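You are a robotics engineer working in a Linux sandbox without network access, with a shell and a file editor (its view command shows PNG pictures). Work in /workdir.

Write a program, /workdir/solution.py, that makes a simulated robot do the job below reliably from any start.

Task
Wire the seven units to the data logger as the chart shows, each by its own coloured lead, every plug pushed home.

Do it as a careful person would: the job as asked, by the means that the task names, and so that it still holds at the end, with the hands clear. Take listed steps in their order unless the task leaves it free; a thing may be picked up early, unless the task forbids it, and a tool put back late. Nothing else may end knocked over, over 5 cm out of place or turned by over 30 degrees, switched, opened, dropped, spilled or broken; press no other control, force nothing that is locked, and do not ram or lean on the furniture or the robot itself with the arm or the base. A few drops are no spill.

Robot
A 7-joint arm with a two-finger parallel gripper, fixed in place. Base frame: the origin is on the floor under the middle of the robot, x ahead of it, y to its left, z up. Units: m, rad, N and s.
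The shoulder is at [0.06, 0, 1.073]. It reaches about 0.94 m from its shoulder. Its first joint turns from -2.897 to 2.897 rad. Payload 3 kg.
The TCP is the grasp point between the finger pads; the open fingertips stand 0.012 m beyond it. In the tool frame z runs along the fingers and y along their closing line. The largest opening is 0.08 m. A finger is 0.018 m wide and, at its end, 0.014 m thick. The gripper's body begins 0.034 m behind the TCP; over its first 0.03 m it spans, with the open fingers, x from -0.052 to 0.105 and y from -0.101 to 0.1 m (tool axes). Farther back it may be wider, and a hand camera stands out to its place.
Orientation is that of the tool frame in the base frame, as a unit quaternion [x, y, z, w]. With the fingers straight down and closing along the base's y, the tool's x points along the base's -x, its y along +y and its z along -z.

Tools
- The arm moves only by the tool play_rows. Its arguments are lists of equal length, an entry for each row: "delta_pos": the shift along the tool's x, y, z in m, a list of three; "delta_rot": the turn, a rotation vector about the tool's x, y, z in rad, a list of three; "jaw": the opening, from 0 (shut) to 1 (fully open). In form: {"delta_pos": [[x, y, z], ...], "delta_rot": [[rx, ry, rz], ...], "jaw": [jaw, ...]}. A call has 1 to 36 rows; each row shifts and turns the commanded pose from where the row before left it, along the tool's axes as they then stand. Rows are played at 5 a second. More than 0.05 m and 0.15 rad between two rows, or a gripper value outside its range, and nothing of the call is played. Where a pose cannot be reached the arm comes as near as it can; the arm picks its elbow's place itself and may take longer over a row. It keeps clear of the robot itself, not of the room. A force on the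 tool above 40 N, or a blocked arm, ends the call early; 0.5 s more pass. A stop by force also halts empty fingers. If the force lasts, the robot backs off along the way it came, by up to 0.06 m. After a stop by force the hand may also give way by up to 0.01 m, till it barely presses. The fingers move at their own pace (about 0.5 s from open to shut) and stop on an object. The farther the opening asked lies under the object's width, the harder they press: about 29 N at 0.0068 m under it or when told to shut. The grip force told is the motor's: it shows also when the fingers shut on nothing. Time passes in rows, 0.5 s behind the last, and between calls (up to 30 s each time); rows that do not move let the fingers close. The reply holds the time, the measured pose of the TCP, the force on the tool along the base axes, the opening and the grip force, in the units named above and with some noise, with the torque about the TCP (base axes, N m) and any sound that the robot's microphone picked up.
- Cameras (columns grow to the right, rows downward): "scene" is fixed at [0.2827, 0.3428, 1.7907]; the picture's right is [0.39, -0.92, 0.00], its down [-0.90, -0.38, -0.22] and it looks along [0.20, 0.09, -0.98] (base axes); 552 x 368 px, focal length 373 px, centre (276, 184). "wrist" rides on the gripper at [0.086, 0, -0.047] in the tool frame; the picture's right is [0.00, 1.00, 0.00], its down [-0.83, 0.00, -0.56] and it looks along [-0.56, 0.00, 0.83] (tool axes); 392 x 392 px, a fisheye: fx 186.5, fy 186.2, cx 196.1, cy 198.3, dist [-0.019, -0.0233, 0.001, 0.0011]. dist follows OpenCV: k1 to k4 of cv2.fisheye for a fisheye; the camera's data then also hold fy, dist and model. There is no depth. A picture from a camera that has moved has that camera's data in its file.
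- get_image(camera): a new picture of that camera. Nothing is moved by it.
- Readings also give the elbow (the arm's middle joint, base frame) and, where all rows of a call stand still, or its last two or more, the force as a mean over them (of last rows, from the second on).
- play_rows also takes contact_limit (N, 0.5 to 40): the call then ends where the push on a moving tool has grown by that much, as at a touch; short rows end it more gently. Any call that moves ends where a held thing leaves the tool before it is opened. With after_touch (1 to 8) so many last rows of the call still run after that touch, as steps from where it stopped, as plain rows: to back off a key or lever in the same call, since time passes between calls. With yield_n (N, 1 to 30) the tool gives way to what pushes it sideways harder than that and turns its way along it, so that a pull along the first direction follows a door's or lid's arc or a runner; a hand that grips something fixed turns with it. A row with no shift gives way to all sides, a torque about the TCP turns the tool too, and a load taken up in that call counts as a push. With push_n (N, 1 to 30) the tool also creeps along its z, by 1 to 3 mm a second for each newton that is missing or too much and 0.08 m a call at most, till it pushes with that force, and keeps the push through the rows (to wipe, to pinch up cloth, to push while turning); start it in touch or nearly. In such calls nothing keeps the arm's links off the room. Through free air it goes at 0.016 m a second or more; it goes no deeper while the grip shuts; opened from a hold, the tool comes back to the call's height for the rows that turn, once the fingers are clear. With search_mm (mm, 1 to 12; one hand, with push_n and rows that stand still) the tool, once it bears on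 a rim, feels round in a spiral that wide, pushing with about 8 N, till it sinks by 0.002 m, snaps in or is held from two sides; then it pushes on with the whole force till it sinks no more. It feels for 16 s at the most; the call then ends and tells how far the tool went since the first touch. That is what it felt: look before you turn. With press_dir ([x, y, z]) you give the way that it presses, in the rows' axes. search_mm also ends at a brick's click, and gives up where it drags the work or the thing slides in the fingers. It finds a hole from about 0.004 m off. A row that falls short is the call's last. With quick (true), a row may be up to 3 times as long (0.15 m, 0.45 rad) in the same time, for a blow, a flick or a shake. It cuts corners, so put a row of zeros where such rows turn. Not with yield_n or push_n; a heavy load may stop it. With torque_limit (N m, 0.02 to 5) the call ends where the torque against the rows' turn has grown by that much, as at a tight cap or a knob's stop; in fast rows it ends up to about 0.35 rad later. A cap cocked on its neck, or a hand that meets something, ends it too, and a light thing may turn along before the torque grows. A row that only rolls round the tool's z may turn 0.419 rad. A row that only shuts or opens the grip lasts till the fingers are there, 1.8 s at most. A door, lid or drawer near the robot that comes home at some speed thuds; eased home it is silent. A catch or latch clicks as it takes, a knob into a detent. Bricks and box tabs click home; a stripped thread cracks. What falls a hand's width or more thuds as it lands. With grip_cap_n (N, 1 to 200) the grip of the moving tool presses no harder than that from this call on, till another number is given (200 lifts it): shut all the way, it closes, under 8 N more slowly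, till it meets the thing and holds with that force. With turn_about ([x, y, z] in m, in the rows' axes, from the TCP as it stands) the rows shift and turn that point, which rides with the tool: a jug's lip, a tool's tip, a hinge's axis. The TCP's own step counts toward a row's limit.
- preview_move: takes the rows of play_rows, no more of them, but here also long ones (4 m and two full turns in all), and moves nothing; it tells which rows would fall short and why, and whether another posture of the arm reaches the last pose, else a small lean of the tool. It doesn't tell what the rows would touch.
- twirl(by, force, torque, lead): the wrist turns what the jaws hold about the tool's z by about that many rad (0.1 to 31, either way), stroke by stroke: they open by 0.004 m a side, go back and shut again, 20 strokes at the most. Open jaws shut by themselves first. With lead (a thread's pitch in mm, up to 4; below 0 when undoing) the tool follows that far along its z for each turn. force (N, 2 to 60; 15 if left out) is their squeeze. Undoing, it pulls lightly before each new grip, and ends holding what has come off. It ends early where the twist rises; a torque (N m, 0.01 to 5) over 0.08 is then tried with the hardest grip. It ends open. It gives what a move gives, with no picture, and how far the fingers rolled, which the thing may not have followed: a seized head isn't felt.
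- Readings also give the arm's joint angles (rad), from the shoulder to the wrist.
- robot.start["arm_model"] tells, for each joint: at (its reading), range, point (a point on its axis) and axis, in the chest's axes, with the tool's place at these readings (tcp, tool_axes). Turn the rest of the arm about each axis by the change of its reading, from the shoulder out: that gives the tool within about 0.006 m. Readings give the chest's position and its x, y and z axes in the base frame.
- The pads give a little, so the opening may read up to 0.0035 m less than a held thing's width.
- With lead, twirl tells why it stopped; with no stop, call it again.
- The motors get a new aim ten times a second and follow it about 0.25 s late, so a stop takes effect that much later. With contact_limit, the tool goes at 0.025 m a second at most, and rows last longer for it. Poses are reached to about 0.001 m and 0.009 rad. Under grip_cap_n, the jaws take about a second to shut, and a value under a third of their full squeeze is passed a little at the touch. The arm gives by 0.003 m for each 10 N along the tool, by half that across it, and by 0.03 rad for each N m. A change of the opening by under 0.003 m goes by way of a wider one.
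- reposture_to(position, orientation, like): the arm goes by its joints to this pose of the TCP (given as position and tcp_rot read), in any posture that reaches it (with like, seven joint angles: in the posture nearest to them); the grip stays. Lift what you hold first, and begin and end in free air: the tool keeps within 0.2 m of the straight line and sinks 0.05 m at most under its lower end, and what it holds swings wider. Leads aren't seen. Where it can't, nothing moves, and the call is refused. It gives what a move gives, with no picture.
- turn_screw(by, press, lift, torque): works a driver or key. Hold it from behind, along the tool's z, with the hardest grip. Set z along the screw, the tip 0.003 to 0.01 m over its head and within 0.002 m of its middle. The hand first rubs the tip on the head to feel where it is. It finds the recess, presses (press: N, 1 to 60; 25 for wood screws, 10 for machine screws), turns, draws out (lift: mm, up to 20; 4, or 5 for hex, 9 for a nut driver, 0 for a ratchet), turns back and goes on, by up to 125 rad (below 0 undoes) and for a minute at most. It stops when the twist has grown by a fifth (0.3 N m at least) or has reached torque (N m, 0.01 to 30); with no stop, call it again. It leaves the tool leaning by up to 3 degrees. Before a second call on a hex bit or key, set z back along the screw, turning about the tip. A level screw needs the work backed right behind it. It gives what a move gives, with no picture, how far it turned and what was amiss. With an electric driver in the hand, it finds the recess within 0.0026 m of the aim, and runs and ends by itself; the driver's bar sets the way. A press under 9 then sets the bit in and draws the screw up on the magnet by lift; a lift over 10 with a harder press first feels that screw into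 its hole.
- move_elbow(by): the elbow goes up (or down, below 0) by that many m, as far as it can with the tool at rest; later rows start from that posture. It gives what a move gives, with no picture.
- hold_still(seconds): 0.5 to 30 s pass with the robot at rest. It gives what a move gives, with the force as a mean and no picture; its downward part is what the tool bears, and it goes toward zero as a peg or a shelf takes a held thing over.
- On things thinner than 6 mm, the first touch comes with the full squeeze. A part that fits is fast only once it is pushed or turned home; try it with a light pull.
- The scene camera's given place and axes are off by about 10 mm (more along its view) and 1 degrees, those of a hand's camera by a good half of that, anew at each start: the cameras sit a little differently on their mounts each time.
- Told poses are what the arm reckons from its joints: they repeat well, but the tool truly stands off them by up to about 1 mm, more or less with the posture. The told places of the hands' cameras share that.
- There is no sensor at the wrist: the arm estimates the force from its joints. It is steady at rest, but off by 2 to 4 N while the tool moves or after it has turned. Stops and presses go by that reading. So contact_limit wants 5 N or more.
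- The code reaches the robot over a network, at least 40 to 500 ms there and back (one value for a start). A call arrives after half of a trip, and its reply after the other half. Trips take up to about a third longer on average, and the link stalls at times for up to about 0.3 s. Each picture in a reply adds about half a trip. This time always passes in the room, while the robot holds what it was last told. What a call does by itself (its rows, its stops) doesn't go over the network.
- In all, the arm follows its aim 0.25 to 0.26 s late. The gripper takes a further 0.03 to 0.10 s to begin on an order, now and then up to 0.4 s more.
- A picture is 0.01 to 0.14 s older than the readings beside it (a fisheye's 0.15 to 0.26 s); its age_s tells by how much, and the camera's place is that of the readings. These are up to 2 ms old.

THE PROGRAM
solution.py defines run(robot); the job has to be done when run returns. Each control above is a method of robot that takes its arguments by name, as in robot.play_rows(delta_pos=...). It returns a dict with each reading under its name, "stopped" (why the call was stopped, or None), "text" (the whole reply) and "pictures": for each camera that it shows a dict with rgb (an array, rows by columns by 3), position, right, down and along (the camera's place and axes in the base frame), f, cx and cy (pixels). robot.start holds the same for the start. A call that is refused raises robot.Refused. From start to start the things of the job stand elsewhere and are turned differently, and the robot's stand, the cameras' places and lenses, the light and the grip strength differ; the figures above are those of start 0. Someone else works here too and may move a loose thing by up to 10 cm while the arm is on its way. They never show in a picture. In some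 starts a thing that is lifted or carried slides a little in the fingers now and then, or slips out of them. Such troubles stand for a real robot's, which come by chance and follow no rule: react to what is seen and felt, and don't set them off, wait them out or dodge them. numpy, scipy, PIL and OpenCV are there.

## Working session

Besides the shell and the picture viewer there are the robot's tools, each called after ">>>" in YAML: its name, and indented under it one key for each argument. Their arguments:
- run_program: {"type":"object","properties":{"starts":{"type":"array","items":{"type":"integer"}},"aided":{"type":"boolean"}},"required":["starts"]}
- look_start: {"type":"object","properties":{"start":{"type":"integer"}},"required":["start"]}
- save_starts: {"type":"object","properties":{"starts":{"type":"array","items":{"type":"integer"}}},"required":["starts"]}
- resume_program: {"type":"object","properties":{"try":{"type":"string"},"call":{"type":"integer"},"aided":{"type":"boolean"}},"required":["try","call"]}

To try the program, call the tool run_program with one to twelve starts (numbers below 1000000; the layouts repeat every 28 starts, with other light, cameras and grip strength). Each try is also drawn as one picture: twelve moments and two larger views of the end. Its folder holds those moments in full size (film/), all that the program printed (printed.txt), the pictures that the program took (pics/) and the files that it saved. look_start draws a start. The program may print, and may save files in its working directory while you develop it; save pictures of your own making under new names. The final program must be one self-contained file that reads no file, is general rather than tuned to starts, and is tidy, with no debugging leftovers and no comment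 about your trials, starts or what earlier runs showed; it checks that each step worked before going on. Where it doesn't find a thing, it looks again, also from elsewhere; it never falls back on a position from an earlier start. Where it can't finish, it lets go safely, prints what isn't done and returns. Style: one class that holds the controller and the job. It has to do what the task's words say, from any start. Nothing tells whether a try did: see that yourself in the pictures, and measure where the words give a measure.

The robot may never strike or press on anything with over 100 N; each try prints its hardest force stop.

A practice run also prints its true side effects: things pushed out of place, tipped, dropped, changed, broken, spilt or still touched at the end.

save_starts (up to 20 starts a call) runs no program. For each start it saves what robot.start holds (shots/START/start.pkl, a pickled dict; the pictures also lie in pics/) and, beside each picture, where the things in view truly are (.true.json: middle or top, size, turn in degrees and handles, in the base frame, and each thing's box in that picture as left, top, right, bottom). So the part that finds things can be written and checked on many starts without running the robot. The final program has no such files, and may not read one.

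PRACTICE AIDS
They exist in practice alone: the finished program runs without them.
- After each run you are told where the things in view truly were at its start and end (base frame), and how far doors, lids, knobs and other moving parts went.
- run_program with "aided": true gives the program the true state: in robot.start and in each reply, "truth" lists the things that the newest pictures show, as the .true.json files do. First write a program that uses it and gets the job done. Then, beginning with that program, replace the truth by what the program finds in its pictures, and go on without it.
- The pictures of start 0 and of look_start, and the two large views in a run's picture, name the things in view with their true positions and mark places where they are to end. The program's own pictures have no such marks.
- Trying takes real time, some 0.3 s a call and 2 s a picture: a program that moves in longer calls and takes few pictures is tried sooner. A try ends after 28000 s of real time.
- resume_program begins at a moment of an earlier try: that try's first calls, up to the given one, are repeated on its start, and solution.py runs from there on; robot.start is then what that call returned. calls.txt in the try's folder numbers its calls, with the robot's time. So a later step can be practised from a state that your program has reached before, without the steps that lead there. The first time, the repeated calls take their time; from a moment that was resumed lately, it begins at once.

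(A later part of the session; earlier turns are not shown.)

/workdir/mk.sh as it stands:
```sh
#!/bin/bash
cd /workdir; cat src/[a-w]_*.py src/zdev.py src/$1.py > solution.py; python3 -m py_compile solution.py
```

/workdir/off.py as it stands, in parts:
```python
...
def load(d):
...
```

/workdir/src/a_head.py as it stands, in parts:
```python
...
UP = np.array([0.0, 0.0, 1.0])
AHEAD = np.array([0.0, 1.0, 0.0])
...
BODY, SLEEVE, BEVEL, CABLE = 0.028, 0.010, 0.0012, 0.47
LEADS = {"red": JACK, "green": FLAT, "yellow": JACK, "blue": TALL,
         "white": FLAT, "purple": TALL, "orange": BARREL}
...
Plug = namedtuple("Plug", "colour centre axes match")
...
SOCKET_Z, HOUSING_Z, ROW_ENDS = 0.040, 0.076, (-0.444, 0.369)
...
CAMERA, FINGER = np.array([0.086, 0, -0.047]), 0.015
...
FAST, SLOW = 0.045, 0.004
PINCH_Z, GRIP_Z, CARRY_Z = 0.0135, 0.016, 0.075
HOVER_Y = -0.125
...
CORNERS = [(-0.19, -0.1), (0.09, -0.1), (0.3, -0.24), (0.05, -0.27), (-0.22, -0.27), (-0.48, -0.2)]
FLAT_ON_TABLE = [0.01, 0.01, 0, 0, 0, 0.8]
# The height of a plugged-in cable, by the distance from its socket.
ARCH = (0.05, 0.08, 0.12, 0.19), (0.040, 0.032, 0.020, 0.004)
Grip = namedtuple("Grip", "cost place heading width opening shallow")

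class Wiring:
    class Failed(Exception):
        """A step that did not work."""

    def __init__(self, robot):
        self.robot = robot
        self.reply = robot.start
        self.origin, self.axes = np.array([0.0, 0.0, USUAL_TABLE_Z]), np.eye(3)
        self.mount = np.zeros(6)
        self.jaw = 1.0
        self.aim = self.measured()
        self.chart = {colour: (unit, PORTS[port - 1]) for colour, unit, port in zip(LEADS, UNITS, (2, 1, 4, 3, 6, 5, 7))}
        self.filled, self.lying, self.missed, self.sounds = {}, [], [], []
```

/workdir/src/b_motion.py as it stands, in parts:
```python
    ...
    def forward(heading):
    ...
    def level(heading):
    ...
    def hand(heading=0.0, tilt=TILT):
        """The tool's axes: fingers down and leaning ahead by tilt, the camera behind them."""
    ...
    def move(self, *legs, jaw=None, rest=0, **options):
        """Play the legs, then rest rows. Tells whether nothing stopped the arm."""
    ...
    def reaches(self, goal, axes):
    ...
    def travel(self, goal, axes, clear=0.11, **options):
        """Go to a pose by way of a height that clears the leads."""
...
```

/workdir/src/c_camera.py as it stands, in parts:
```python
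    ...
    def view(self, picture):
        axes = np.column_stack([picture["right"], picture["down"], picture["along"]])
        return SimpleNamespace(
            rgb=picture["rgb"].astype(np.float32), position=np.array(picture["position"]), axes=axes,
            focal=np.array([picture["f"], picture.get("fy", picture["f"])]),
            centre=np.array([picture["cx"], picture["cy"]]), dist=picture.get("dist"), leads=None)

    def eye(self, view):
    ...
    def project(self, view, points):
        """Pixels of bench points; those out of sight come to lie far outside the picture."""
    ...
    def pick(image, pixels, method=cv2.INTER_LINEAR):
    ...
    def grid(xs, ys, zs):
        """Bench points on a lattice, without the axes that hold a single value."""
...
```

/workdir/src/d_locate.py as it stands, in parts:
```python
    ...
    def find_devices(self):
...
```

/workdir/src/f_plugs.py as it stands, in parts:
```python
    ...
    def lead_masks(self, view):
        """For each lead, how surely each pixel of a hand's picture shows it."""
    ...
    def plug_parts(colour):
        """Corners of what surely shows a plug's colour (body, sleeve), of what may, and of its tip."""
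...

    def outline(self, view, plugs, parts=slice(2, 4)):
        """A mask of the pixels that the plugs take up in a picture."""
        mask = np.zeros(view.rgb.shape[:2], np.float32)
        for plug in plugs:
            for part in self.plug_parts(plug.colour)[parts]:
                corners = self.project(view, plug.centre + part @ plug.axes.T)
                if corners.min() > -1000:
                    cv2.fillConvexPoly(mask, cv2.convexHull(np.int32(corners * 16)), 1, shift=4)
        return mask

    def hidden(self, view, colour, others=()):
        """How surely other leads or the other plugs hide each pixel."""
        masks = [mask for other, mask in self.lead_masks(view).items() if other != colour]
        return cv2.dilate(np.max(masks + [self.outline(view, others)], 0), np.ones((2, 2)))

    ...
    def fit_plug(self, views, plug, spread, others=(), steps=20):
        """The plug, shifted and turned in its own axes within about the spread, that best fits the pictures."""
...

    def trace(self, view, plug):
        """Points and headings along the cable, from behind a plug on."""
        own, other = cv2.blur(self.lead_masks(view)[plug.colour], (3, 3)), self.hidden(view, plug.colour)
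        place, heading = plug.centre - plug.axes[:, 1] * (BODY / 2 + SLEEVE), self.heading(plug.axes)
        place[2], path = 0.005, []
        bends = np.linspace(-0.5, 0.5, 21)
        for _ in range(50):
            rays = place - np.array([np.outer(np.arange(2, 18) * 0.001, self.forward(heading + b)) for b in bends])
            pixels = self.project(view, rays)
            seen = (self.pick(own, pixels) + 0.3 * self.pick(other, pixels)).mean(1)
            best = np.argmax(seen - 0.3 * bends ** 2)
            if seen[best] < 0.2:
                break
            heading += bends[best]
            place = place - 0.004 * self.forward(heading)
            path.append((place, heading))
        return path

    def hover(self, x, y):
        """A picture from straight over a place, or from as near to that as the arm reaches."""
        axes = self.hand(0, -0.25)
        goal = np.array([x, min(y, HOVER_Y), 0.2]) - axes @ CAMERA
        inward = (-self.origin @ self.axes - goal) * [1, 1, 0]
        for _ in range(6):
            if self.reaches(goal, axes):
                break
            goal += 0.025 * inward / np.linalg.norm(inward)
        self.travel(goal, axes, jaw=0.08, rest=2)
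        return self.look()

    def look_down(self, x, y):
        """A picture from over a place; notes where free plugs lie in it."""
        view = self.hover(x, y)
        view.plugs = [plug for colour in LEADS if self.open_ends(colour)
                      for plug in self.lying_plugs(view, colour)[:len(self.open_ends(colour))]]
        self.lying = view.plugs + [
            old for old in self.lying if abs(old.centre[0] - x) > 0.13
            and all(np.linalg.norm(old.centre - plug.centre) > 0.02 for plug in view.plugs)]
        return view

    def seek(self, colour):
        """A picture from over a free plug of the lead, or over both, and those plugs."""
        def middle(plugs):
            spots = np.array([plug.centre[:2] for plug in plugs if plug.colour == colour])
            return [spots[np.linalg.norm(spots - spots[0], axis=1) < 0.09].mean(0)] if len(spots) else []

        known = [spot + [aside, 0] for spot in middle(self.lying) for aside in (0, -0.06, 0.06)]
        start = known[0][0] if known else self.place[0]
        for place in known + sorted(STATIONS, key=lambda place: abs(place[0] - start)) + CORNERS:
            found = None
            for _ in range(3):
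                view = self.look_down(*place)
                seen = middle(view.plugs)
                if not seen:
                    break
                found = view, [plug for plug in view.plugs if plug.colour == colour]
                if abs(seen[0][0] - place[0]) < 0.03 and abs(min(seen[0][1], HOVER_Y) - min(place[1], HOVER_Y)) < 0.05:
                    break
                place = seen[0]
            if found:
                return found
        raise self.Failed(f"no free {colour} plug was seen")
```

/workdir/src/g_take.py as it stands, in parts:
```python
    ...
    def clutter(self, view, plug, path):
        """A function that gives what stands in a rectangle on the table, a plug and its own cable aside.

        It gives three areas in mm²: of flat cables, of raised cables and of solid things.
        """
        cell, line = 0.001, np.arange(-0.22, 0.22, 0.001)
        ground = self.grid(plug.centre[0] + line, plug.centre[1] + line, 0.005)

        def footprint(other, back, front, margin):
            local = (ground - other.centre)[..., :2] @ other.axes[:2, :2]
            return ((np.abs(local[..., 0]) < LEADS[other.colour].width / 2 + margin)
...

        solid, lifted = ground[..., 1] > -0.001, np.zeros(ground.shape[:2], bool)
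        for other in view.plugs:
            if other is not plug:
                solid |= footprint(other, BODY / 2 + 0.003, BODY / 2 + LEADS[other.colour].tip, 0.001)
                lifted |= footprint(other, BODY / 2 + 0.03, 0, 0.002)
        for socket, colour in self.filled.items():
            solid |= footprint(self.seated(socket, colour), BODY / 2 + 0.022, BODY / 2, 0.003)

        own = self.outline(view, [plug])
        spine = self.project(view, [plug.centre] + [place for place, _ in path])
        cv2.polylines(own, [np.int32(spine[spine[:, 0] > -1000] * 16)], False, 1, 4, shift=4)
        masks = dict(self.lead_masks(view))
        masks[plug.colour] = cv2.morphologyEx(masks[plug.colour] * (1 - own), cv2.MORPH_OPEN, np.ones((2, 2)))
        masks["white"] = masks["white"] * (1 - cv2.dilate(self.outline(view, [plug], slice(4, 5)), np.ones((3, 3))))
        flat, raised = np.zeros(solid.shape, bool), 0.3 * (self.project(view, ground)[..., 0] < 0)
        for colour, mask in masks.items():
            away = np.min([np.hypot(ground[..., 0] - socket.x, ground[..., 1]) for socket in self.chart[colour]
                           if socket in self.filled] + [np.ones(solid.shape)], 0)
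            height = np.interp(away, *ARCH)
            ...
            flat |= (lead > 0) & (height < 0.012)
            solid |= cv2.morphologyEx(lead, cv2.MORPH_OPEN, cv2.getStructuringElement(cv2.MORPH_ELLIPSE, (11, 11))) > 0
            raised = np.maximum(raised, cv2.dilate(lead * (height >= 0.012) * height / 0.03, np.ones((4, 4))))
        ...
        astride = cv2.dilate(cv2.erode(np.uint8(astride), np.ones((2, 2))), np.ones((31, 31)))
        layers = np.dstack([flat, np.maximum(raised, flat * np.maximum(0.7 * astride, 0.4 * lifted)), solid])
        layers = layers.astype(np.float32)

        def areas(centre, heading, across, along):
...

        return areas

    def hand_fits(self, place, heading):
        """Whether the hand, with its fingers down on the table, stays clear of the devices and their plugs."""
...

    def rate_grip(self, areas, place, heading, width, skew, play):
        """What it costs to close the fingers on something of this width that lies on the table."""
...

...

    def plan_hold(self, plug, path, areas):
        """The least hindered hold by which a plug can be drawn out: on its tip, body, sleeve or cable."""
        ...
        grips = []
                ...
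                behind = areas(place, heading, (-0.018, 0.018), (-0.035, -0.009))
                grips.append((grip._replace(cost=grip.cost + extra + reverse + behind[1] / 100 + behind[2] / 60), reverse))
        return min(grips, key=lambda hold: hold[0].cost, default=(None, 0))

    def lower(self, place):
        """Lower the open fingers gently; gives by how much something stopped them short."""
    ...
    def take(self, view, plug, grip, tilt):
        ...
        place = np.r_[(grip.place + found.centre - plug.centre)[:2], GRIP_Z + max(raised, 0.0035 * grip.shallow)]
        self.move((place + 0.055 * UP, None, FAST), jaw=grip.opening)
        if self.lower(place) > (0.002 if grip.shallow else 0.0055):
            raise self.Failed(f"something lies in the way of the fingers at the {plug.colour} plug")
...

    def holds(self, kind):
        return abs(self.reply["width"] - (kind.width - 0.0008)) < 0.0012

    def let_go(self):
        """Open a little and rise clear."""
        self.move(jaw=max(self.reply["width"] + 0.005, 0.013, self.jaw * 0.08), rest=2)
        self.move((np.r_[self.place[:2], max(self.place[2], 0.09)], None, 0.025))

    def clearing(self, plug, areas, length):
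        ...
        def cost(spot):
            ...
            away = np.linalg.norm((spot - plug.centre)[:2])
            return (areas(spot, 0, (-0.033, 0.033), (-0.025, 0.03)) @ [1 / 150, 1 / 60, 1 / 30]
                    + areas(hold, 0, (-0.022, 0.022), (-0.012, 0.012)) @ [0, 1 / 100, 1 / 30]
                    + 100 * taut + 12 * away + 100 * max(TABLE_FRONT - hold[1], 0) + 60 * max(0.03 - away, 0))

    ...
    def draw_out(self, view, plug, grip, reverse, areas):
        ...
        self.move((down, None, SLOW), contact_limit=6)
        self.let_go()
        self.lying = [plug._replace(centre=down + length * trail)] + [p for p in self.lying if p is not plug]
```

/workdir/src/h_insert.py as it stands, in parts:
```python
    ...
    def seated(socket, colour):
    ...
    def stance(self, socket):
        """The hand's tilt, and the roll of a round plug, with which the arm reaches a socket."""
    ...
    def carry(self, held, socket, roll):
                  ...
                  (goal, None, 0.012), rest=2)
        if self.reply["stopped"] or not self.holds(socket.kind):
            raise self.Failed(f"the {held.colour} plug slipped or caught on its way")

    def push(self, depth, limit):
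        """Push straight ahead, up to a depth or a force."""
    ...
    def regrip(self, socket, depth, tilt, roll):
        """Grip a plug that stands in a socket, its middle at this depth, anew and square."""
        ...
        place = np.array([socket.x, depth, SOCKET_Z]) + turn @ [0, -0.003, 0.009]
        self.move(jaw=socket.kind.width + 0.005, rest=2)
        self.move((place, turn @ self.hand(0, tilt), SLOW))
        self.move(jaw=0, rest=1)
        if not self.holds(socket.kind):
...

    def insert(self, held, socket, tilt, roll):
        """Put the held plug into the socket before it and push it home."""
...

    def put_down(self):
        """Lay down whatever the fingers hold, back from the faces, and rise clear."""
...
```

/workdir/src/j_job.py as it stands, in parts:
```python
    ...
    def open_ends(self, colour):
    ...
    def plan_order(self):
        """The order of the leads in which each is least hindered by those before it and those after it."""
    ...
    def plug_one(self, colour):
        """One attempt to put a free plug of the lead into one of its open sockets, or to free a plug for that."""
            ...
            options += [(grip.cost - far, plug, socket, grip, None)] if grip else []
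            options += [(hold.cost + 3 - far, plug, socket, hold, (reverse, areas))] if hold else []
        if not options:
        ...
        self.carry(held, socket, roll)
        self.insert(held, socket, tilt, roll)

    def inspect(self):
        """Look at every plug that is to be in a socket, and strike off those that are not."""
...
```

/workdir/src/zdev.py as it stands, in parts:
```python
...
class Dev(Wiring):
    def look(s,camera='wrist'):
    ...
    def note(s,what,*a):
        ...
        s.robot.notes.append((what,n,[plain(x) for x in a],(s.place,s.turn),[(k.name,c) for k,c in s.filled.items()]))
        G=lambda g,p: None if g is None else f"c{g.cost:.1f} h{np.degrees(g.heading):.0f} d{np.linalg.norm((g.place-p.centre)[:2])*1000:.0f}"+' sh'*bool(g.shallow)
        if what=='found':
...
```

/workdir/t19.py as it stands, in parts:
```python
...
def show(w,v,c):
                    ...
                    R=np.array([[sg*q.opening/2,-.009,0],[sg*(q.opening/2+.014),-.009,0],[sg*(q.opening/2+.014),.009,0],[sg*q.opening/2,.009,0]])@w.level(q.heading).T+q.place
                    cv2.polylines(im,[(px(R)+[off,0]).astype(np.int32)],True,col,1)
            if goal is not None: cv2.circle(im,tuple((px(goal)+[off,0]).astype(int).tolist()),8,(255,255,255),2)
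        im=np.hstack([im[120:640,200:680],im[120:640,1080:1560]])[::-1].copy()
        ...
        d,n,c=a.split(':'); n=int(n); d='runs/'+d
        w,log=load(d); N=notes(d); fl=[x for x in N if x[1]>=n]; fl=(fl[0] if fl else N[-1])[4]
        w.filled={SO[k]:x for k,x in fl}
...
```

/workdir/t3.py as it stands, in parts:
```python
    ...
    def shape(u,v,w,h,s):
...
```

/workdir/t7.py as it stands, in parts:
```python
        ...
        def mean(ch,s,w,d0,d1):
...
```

View /workdir/v/a.png

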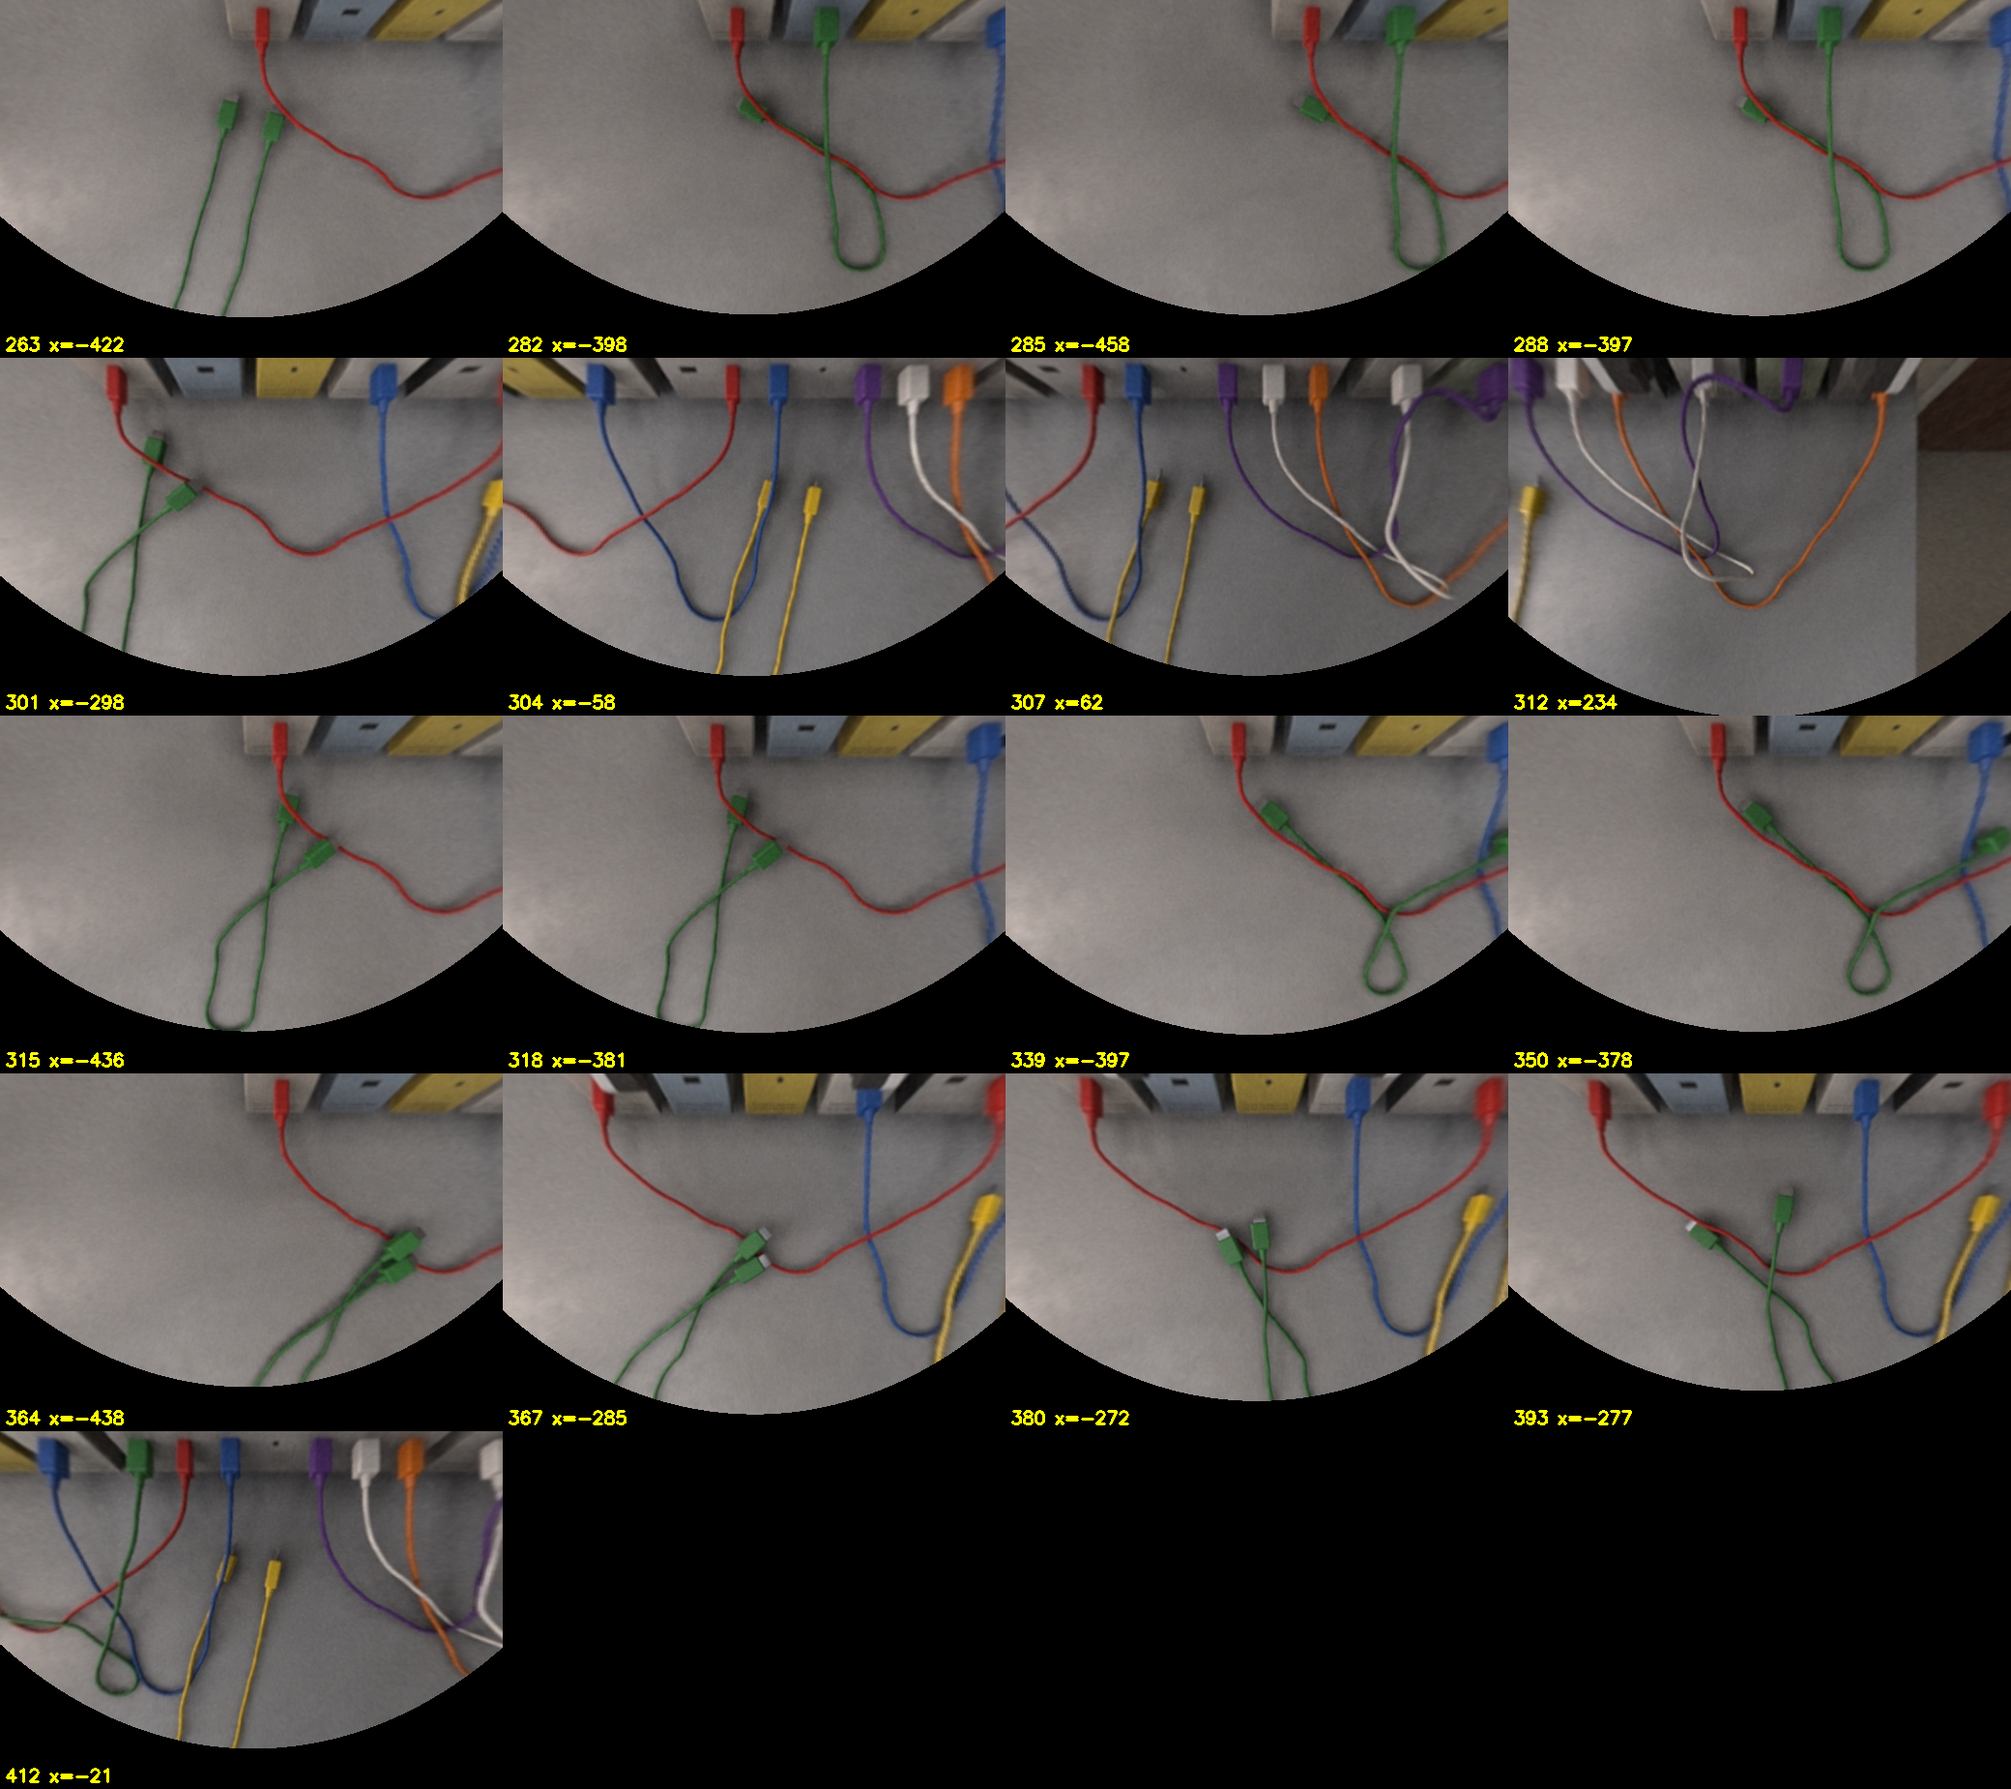

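```bash
cd /workdir && python3 tr.py runs/011_start17 288 300 green; python3 - <<'E'
from off import *
for s in (0,3,8,17):
    w,log=load(f'runs/011_start{s}')
    print(s,[(n,name,l) for n,(name,kw,r) in enumerate(log) for l in r['text'].splitlines() if 'heard' in l and (name!='play_rows' or 'snap' not in l)])
    print(log[-1][2].keys())
E
python3 t19.py 011_start17:288:green 011_start3:320:orange 011_start0:272:yellow
```

```text
288 get_    [('g', [-337, -15, 38], 0, 90), ('g', [-399, -75, 4], 62, 90)]
289 play [-314, -163, 79] F[0, 2, 3] w60.0   [('g', [-337, -15, 38], 0, 90), ('g', [-399, -75, 4], 62, 90)]
290 get_    [('g', [-337, -15, 38], 0, 90), ('g', [-399, -75, 4], 62, 90)]
291 play [-321, -164, 68] F[1, 2, 2] w11.3   [('g', [-337, -15, 38], 0, 90), ('g', [-399, -75, 4], 62, 90)]
292 play [-320, -164, 32] F[-1, 1, 1] w11.3   [('g', [-337, -15, 38], 0, 90), ('g', [-399, -75, 4], 62, 90)]
293 play [-321, -164, 14] F[1, 1, 1] w11.3   [('g', [-337, -15, 38], 0, 90), ('g', [-399, -75, 4], 63, 90)]
294 play [-321, -164, 14] F[1, 1, 1] w2.3   [('g', [-337, -15, 38], 0, 90), ('g', [-399, -74, 4], 63, 90)]
295 play [-439, -215, 33] F[1, 2, 2] w2.1  ['heard: pop'] [('g', [-368, -98, 12], -46, 94), ('g', [-394, -51, 7], 87, 90)]
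296 play [-439, -223, 22] F[0, 0, 0] w2.1   [('g', [-367, -100, 11], -31, 96), ('g', [-395, -56, 7], 84, 92)]
297 play [-439, -223, 22] F[0, 0, -1] w13.1   [('g', [-368, -101, 11], -39, 97), ('g', [-395, -57, 8], 84, 94)]
298 play [-439, -223, 91] F[1, -1, -2] w13.1   [('g', [-369, -105, 10], -48, 94), ('g', [-399, -59, 4], -14, 90)]
300 play [-300, -54, 134] F[0, -2, 0] w80.0   [('g', [-368, -105, 9], -49, 93), ('g', [-399, -59, 4], -14, 90)]
0 []
dict_keys(['stopped', 'text', 'taken', 'truth', 'pictures'])
3 []
dict_keys(['stopped', 'text', 'taken', 'truth', 'pictures'])
8 []
dict_keys(['stopped', 'text', 'taken', 'truth', 'pictures'])
17 [(295, 'play_rows', 'heard: pop')]
dict_keys(['stopped', 'text', 'taken', 'truth', 'pictures'])
```

View /workdir/v/a.png

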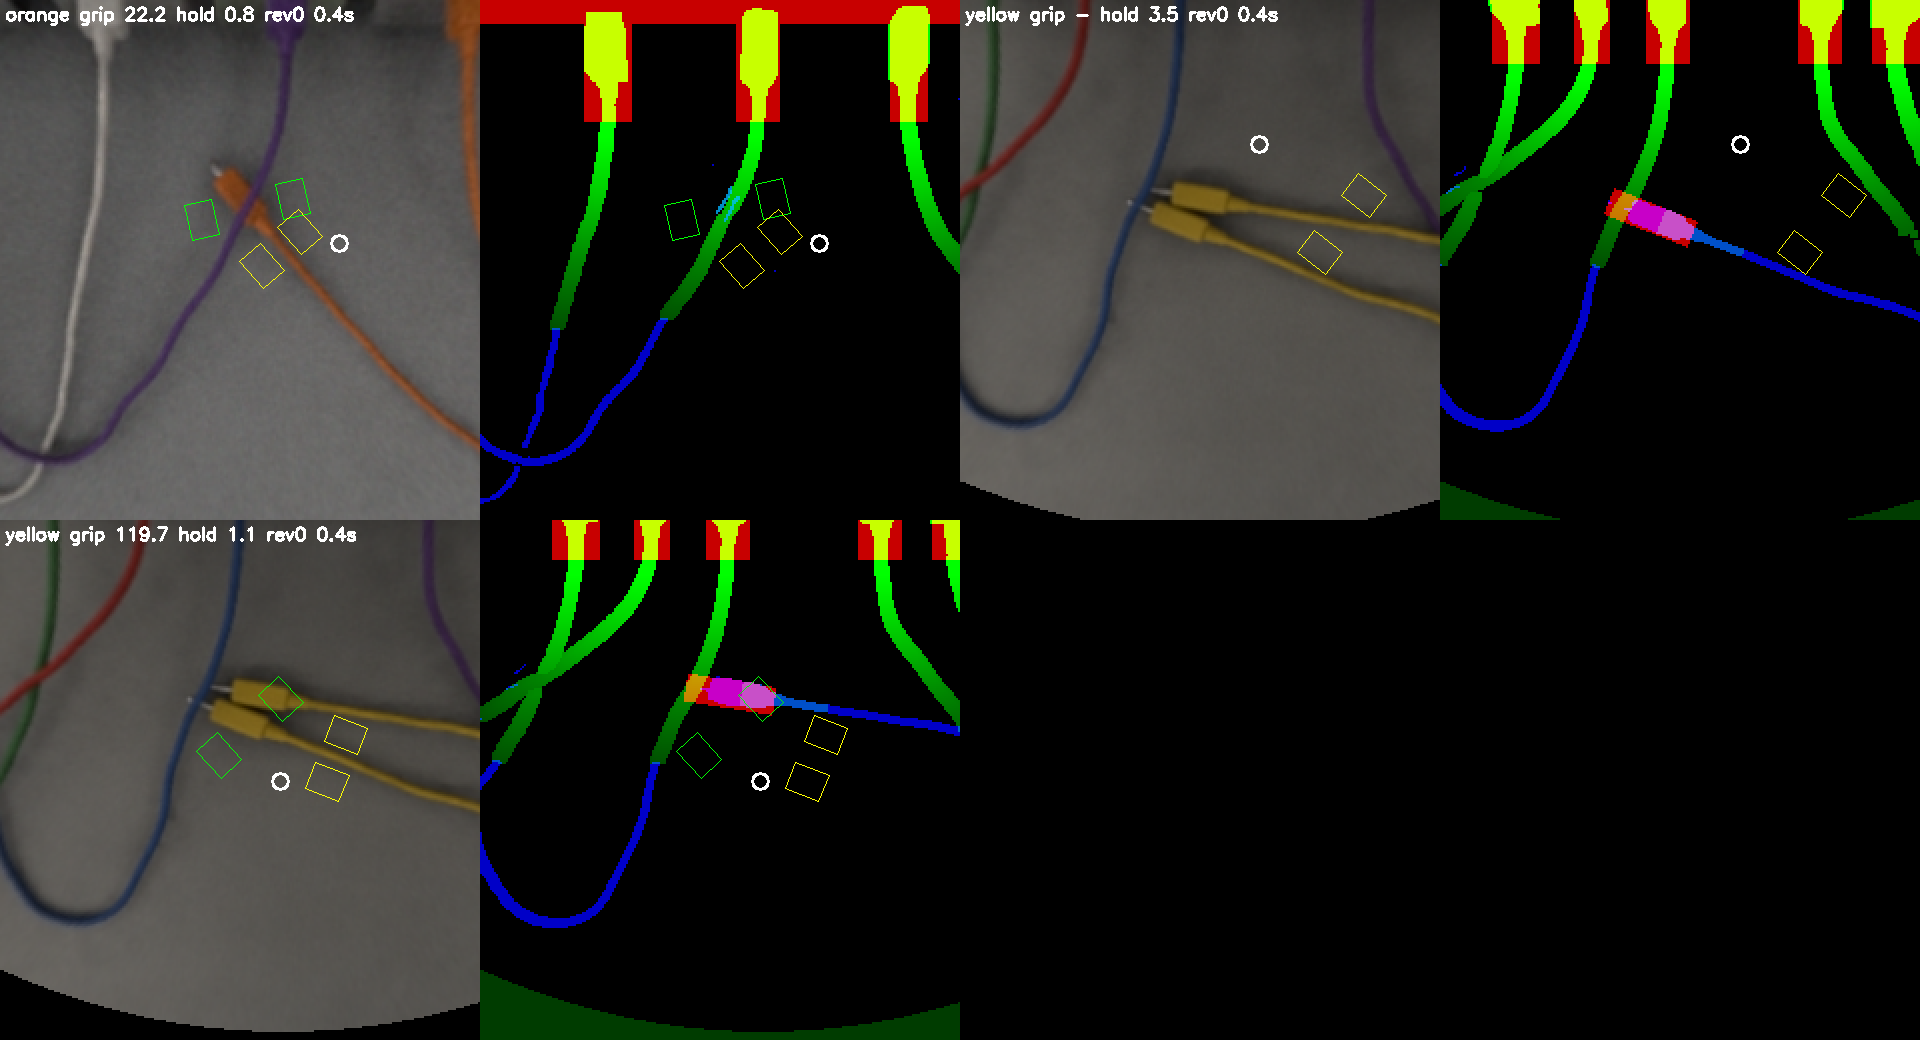

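```bash
cd /workdir && cp -r src src_011 && python3 - <<'E'
import re
def sub(f,a,b):
    s=open(f).read(); assert s.count(a)==1,(f,a,s.count(a)); open(f,'w').write(s.replace(a,b))
sub('src/a_head.py','"cost place heading width opening shallow")','"cost place heading width opening shallow run")')
sub('src/a_head.py','self.filled, self.lying, self.missed, self.sounds = {}, [], [], []','self.filled, self.lying, self.missed, self.laid, self.sounds = {}, [], [], [], []\n        self.side = 1')
sub('src/c_camera.py','dist=picture.get("dist"), leads=None)','dist=picture.get("dist"),\n            leads=None, ignored=np.zeros(picture["rgb"].shape[:2], np.float32))')
f='src/f_plugs.py'
sub(f,'''    def outline(self, view, plugs, parts=slice(2, 4)):
        """A mask of the pixels that the plugs take up in a picture."""
        mask = np.zeros(view.rgb.shape[:2], np.float32)
        for plug in plugs:
            for part in self.plug_parts(plug.colour)[parts]:
                corners = self.project(view, plug.centre + part @ plug.axes.T)
                if corners.min() > -1000:
                    cv2.fillConvexPoly(mask, cv2.convexHull(np.int32(corners * 16)), 1, shift=4)
        return mask
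''','''    def shape(self, view, parts):
        """A mask of the pixels that convex parts, each given by its corners, take up in a picture."""
        mask = np.zeros(view.rgb.shape[:2], np.float32)
        for part in parts:
            corners = self.project(view, part).reshape(-1, 2)
            if corners.min() > -1000:
                cv2.fillConvexPoly(mask, cv2.convexHull(np.int32(corners * 16)), 1, shift=4)
        return mask

    def outline(self, view, plugs, parts=slice(2, 4)):
        return self.shape(view, [plug.centre + part @ plug.axes.T
                                 for plug in plugs for part in self.plug_parts(plug.colour)[parts]])

    def stroke(self, view, points, thickness):
        """A mask of the pixels along a line through the points."""
        mask, pixels = np.zeros(view.rgb.shape[:2], np.float32), self.project(view, points)
        return cv2.polylines(mask, [np.int32(pixels[pixels[:, 0] > -1000] * 16)], False, 1, thickness, shift=4)
''')
sub(f,'np.max(masks + [self.outline(view, others)], 0)','np.max(masks + [self.outline(view, others), view.ignored], 0)')
s=open(f).read()
a=s.index('    def trace('); b=s.index('    def look_down(')
s=s[:a]+'''    def trace(self, view, plug):
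        """Points and headings along the cable, from behind a plug on."""
        own, other = cv2.blur(self.lead_masks(view)[plug.colour], (3, 3)), self.hidden(view, plug.colour)
        arched = plug.centre[2] > 0.03
        for socket in self.chart[plug.colour]:
            if socket in self.filled and not arched:
                twin = self.seated(socket, plug.colour)
                strand = self.stroke(view, [twin.centre] + [place for place, _ in self.trace(view, twin)], 7)
                own, other = own * (1 - strand), np.maximum(other, strand)
        place, heading = plug.centre - plug.axes[:, 1] * (BODY / 2 + SLEEVE), self.heading(plug.axes)
        bends, path = np.linspace(-0.5, 0.5, 21), []
        for step in range(45):
            place[2] = np.interp(BODY + SLEEVE + 0.004 * step, *ARCH) if arched else 0.005
            rays = place - np.array([np.outer(np.arange(2, 18) * 0.001, self.forward(heading + b)) for b in bends])
            pixels = self.project(view, rays)
            seen = (self.pick(own, pixels) + 0.3 * self.pick(other, pixels)).mean(1)
            best = np.argmax(seen - 0.3 * bends ** 2)
            if seen[best] < 0.2:
                break
            heading += bends[best]
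            place = place - 0.004 * self.forward(heading)
            path.append((place, heading))
        return path

    def hover(self, eye, tilt):
        """A picture from a place, or from as near to it as the arm reaches."""
        axes = self.hand(0, tilt)
        goal = np.array(eye) - axes @ CAMERA
        inward = (-self.origin @ self.axes - goal) * [1, 1, 0]
        for _ in range(6):
            if self.reaches(goal, axes):
                break
            goal += 0.025 * inward / np.linalg.norm(inward)
        self.travel(goal, axes, jaw=0.08, rest=2)
        return self.look()

'''+s[b:]
s=s.replace('view = self.hover(x, y)\n        view.plugs','view = self.hover([x, min(y, HOVER_Y), 0.2], -0.25)\n        view.plugs')
s=s.replace('''        raise self.Failed(f"no free {colour} plug was seen")''','''        raise self.Lost(f"no free {colour} plug was seen")''')
open(f,'w').write(s)
sub('src/a_head.py','''        """A step that did not work."""
''','''        """A step that did not work."""

    class Lost(Failed):
        """A search that found nothing."""
''')
f='src/g_take.py'
sub(f,'It gives three areas in mm²: of flat cables, of raised cables and of solid things.','It gives four areas in mm²: of flat cables, of raised cables, of loose plugs and of fixed things.')
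sub(f,'''        solid, lifted = ground[..., 1] > -0.001, np.zeros(ground.shape[:2], bool)
        for other in view.plugs:
            if other is not plug:
                solid |= footprint''','''        fixed = ground[..., 1] > -0.001
        flat, loose, lifted = (np.zeros_like(fixed) for _ in range(3))
        for other in view.plugs:
            if other is not plug:
                loose |= footprint''')
sub(f,'solid |= footprint(self.seated','fixed |= footprint(self.seated')
sub(f,'''        own = self.outline(view, [plug])
        spine = self.project(view, [plug.centre] + [place for place, _ in path])
        cv2.polylines(own, [np.int32(spine[spine[:, 0] > -1000] * 16)], False, 1, 4, shift=4)
''','''        own = np.maximum(self.outline(view, [plug]), self.stroke(view, [plug.centre] + [place for place, _ in path], 4))
''')
sub(f,'flat, raised = np.zeros(solid.shape, bool), 0.3 * (self.project(view, ground)[..., 0] < 0)','raised = 0.3 * (self.project(view, ground)[..., 0] < 0)')
sub(f,'[np.ones(solid.shape)]','[np.ones(fixed.shape)]')
sub(f,'solid |= cv2.morphologyEx','loose |= cv2.morphologyEx')
sub(f,'0.4 * lifted)), solid])','0.4 * lifted)), loose, fixed])')
s=open(f).read()
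a=s.index('    def rate_grip('); b=s.index('    def plan_hold(')
s=s[:a]+'''    def rate_grip(self, areas, place, heading, width, skew, play, run=0.0):
        """What it costs to close the fingers on something that lies on the table, sliding up to it by a run."""
        gap = (width + 0.022 * abs(np.sin(skew))) / 2 + play
        span = -gap - FINGER, gap + FINGER
        flat, raised, loose, fixed = areas(place - run * self.forward(heading), heading + skew, span, (-0.009, 0.013))
        cost = 6 * skew ** 2 + 0.3 * (play < 0.004) + raised / 15 + (loose + fixed) / 3
        if run:
            swept = areas(place, heading, span, (0.013 - run, 0.013))
            cost += 0.4 + 10 * run + swept @ (0, 1 / 150, 1 / 80, 1 / 3)
            flat += swept[0]
        cost += flat / 8 if width < 0.006 else min(flat / 20, 1)
        cost += sum(2 * (np.linalg.norm((place - spot)[:2]) < reach) for spot, reach in self.missed)
        return Grip(cost, place, heading + skew, width, 2 * gap, flat > 8 and width > 0.006, run)

    def plan_grip(self, plug, areas):
        """The least hindered way to grip a plug for plugging it in, or None."""
        kind, heading, grips = LEADS[plug.colour], self.heading(plug.axes), []
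        for run in (0, 0.02, 0.035, 0.05):
            ends = -BODY / 2 - run, BODY / 2 + kind.tip - run
            covered = areas(plug.centre, heading, (-kind.width / 2, kind.width / 2), ends)[1]
            for skew, back, play, shift in product((0, -0.15, 0.15, -0.3, 0.3, -0.45, 0.45), (0.0025, 0, 0.006),
                                                   (0.005, 0.003), (0, -0.0015, 0.0015)):
                place = plug.centre + plug.axes @ [shift, -back, 0]
                if all(self.hand_fits(place - way * plug.axes[:, 1], heading + skew) for way in (0, run)):
                    grip = self.rate_grip(areas, place, heading, kind.width, skew, play, run)
                    extra = covered / 20 + 100 * abs(back - 0.0025) + 200 * abs(shift)
                    grips.append(grip._replace(cost=grip.cost + extra))
        return min(grips, key=lambda grip: grip.cost, default=None)

'''+s[b:]
s=s.replace('behind[1] / 100 + behind[2] / 60), reverse))','behind @ (0, 1 / 100, 1 / 60, 1 / 60)), reverse))')
a=s.index('        self.move((place + 0.055 * UP, None, FAST), jaw=grip.opening)\n        if self.lower(place) > (0.002'); b=s.index('    def holds(')
s=s[:a]+'''        run = grip.run * self.forward(self.heading(found.axes))
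        self.move((place - run + 0.055 * UP, None, FAST), jaw=grip.opening)
        if self.lower(place - run) > (0.002 if grip.shallow else 0.0055):
            raise self.Failed(f"something lies in the way of the fingers at the {plug.colour} plug")
        if grip.run and not self.move((self.place + run, None, SLOW), contact_limit=8):
            self.move((np.r_[(place - run)[:2], self.place[2]], None, SLOW))
            raise self.Failed(f"the fingers could not slide up to the {plug.colour} plug")
        self.move(jaw=0, rest=1)
        if self.reply["width"] > kind.width + 0.001 and not grip.shallow:
            self.move(jaw=grip.opening, rest=1)
            self.move((place + 0.004 * UP, None, SLOW))
            self.move(jaw=0, rest=1)
        centre = (np.r_[found.centre[:2], kind.height / 2 + raised] - self.place) @ self.turn
        upright, on_side = self.holds(kind.width), self.holds(kind.height)
        if grip.run and (upright or on_side):
            self.move((self.place + 0.003 * UP - run, None, 0.008))
        if not upright:
            why = f"the fingers closed to {self.reply['width']:.4f} m on the {plug.colour} plug"
            if on_side:
                self.missed.pop()
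                self.turn_over(plug)
            raise self.Failed(why)
        self.missed.pop()
        return Plug(plug.colour, centre * [1, 0, 1], self.turn.T @ self.level(grip.heading), 1)

    def turn_over(self, plug):
        """Tip a plug that is held by its narrow side on to its broad side."""
        here = self.place
        spot = np.r_[here[0], min(here[1], -0.14), CARRY_Z]
        for _ in range(2):
            self.side = -self.side
            axes = Rotation.from_rotvec(0.85 * self.side * AHEAD).as_matrix() @ self.hand()
            if self.reaches(spot, axes):
                break
        self.move((here + 0.025 * UP, None, 0.012), (spot, self.hand(), 0.02), (spot, axes, 0.02))
        self.move(jaw=0.04, rest=3)
        self.move((spot + 0.04 * UP, axes, 0.02), (spot + 0.04 * UP, self.hand(), 0.02))
        self.lying = [plug._replace(centre=spot)] + [other for other in self.lying if other is not plug]

'''+s[b:]
s=s.replace('''    def holds(self, kind):
        return abs(self.reply["width"] - (kind.width - 0.0008)) < 0.0012''','''    def holds(self, size):
        return abs(self.reply["width"] - (size - 0.0008)) < 0.001''')
s=s.replace('''        self.move((np.r_[self.place[:2], max(self.place[2], 0.09)], None, 0.025))''','''        away = -self.turn[:, 2] / -self.turn[2, 2]
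        self.move((self.place + 0.012 * away - 0.003 * AHEAD, None, 0.013),
                  (self.place + max(0.09 - self.place[2], 0.012) * away - 0.003 * AHEAD, None, 0.025))''')
s=s.replace('@ [1 / 150, 1 / 60, 1 / 30]','@ [1 / 150, 1 / 60, 1 / 30, 1 / 30]').replace('@ [0, 1 / 100, 1 / 30]','@ [0, 1 / 100, 1 / 30, 1 / 30]')
s=s.replace('''+ 60 * max(0.03 - away, 0))''','''+ 60 * max(0.04 - away, 0)
                    + sum(30 * max(0.06 - np.linalg.norm(spot - before), 0) for before in self.laid))''')
s=s.replace('''        self.let_go()
        self.lying = [plug._replace(centre=down + length''','''        self.let_go()
        self.laid.append(goal)
        self.lying = [plug._replace(centre=down + length''')
open(f,'w').write(s)
f='src/h_insert.py'
s=open(f).read()
s=s.replace('self.holds(socket.kind)','self.holds(socket.kind.width)')
s=s.replace('''        self.move(jaw=socket.kind.width + 0.005, rest=2)
        self.move((place, turn @ self.hand(0, tilt), SLOW))
''','''        self.move(jaw=socket.kind.width + 0.006, rest=2)
        self.move((place, turn @ self.hand(0, tilt), SLOW), contact_limit=8)
''')
s=s.replace('''    def put_down(self):''','''    def press_home(self, socket, depth):
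        """Push home a plug that stands out of its socket, its middle at this depth."""
        tilt, roll = self.stance(socket)
        turn = Rotation.from_rotvec(roll * AHEAD).as_matrix()
        above = np.array([socket.x, depth, SOCKET_Z]) + turn @ [0, -0.008, 0.032]
        self.travel(above, turn @ self.hand(0, tilt), jaw=socket.kind.width + 0.006)
        self.regrip(socket, depth, tilt, roll)
        self.push(self.place[1] - depth - BODY / 2 + 0.006, 24)
        self.note("regrip", np.array([socket.x, -0.017, 0.049]), "snap" in self.sounds)
        self.move((self.place - 0.0005 * AHEAD, None, 0.002))
        self.let_go()

    def put_down(self):''')
open(f,'w').write(s)
f='src/j_job.py'
s=open(f).read()
s=s.replace('hold.cost + 3 - far','hold.cost + 3 + 1.5 * len(self.laid) - far')
s=s.replace('''        self.insert(held, socket, tilt, roll)
''','''        self.insert(held, socket, tilt, roll)
        self.laid, self.missed = [], []
''')
a=s.index('    def inspect(')
s=s[:a]+'''    def sight_plugs(self):
        """Each socket that is to hold a plug, with that plug as it is seen."""
        seen = {}
        for x in SEAT_STATIONS:
            near = [socket for socket in self.filled if min(SEAT_STATIONS, key=lambda at: abs(at - socket.x)) == x]
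            view = self.hover([x, -0.06, 0.18], 0.1) if near else None
            for socket in near:
                home = self.seated(socket, self.filled[socket])
                face = self.grid(socket.x + np.linspace(-0.04, 0.04, 5), 0.0, [0, SOCKET_Z, HOUSING_Z])
                view.ignored = self.shape(view, [face]) * (1 - self.outline(view, [home]))
                seen[socket] = self.fit_plug([view], home, [0.0005, 0.004, 0.001, 0.02, 0, 0])
                self.note("seat", view, socket, seen[socket])
        return seen

    def inspect(self):
        """Look at the plugs in their sockets: push home those that stand out, strike off those that are gone."""
        self.sounds = []
        for socket, plug in self.sight_plugs().items():
            try:
                if plug.match < 0.3:
                    raise self.Failed(f"the {plug.colour} plug has come out of {socket.name}")
                if plug.centre[1] < -BODY / 2 - 0.0024:
                    self.press_home(socket, plug.centre[1])
            except self.Failed as why:
                print(why)
                self.put_down()
                del self.filled[socket]
                self.lying.append(plug._replace(centre=plug.centre - 0.06 * AHEAD))

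    def wire(self, colour):
        self.laid, self.missed = [], []
        for _ in range(10):
            if "pop" in self.sounds:
                self.inspect()
            if not self.open_ends(colour):
                return
            try:
                self.plug_one(colour)
            except self.Failed as why:
                print(why)
                self.put_down()
                if isinstance(why, self.Lost):
                    return

    def work(self):
        self.find_devices()
        self.note("found")
        order = self.plan_order()
        for _ in range(3):
            for colour in order:
                self.wire(colour)
            self.inspect()
            if len(self.filled) == 2 * len(self.chart):
                break
'''
open(f,'w').write(s)
sub('src/a_head.py','FLAT_ON_TABLE =','SEAT_STATIONS = (-0.375, -0.225, -0.06, 0.06, 0.25)\nFLAT_ON_TABLE =')
sub('src/zdev.py','''+' sh'*bool(g.shallow)''','''+' sh'*bool(g.shallow)+f' RUN{g.run*1000:.0f}'*bool(g.run)''')
E
./mk.sh x2 && sed -i 's/L=\[x.cell_contents for x in A.__closure__ if getattr(x.cell_contents,.dtype.,0)==np.float32\]\[0\]/&; L=np.dstack([L[...,0],L[...,1],L[...,2:].max(2)])/' t19.py && python3 - <<'E'
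import re
s=open('/workdir/t19.py').read()
s=s.replace("cv2.polylines(im,[(px(R)+[off,0]).astype(np.int32)],True,col,1)","cv2.polylines(im,[(px(R)+[off,0]).astype(np.int32)],True,col,1); cv2.polylines(im,[(px(R-q.run*p.axes[:,1])+[off,0]).astype(np.int32)],True,col,1)")
s=s.replace("            if goal is not None:","            for pt,_ in path: cv2.circle(im,tuple((px(pt)+[off,0]).astype(int).tolist()),1,(255,255,255),1)\n            if goal is not None:")
s=s.replace("fl=(fl[0] if fl else N[-1])[4]","fl=(fl[0] if fl else N[-1])[4]")
open('/workdir/t19.py','w').write(s)
E
python3 t19.py 011_start17:288:green 011_start3:320:orange 011_start3:333:orange 011_start8:199:red 011_start17:434:yellow 011_start17:263:green 011_start3:174:yellow
```

```text
(no output)
```

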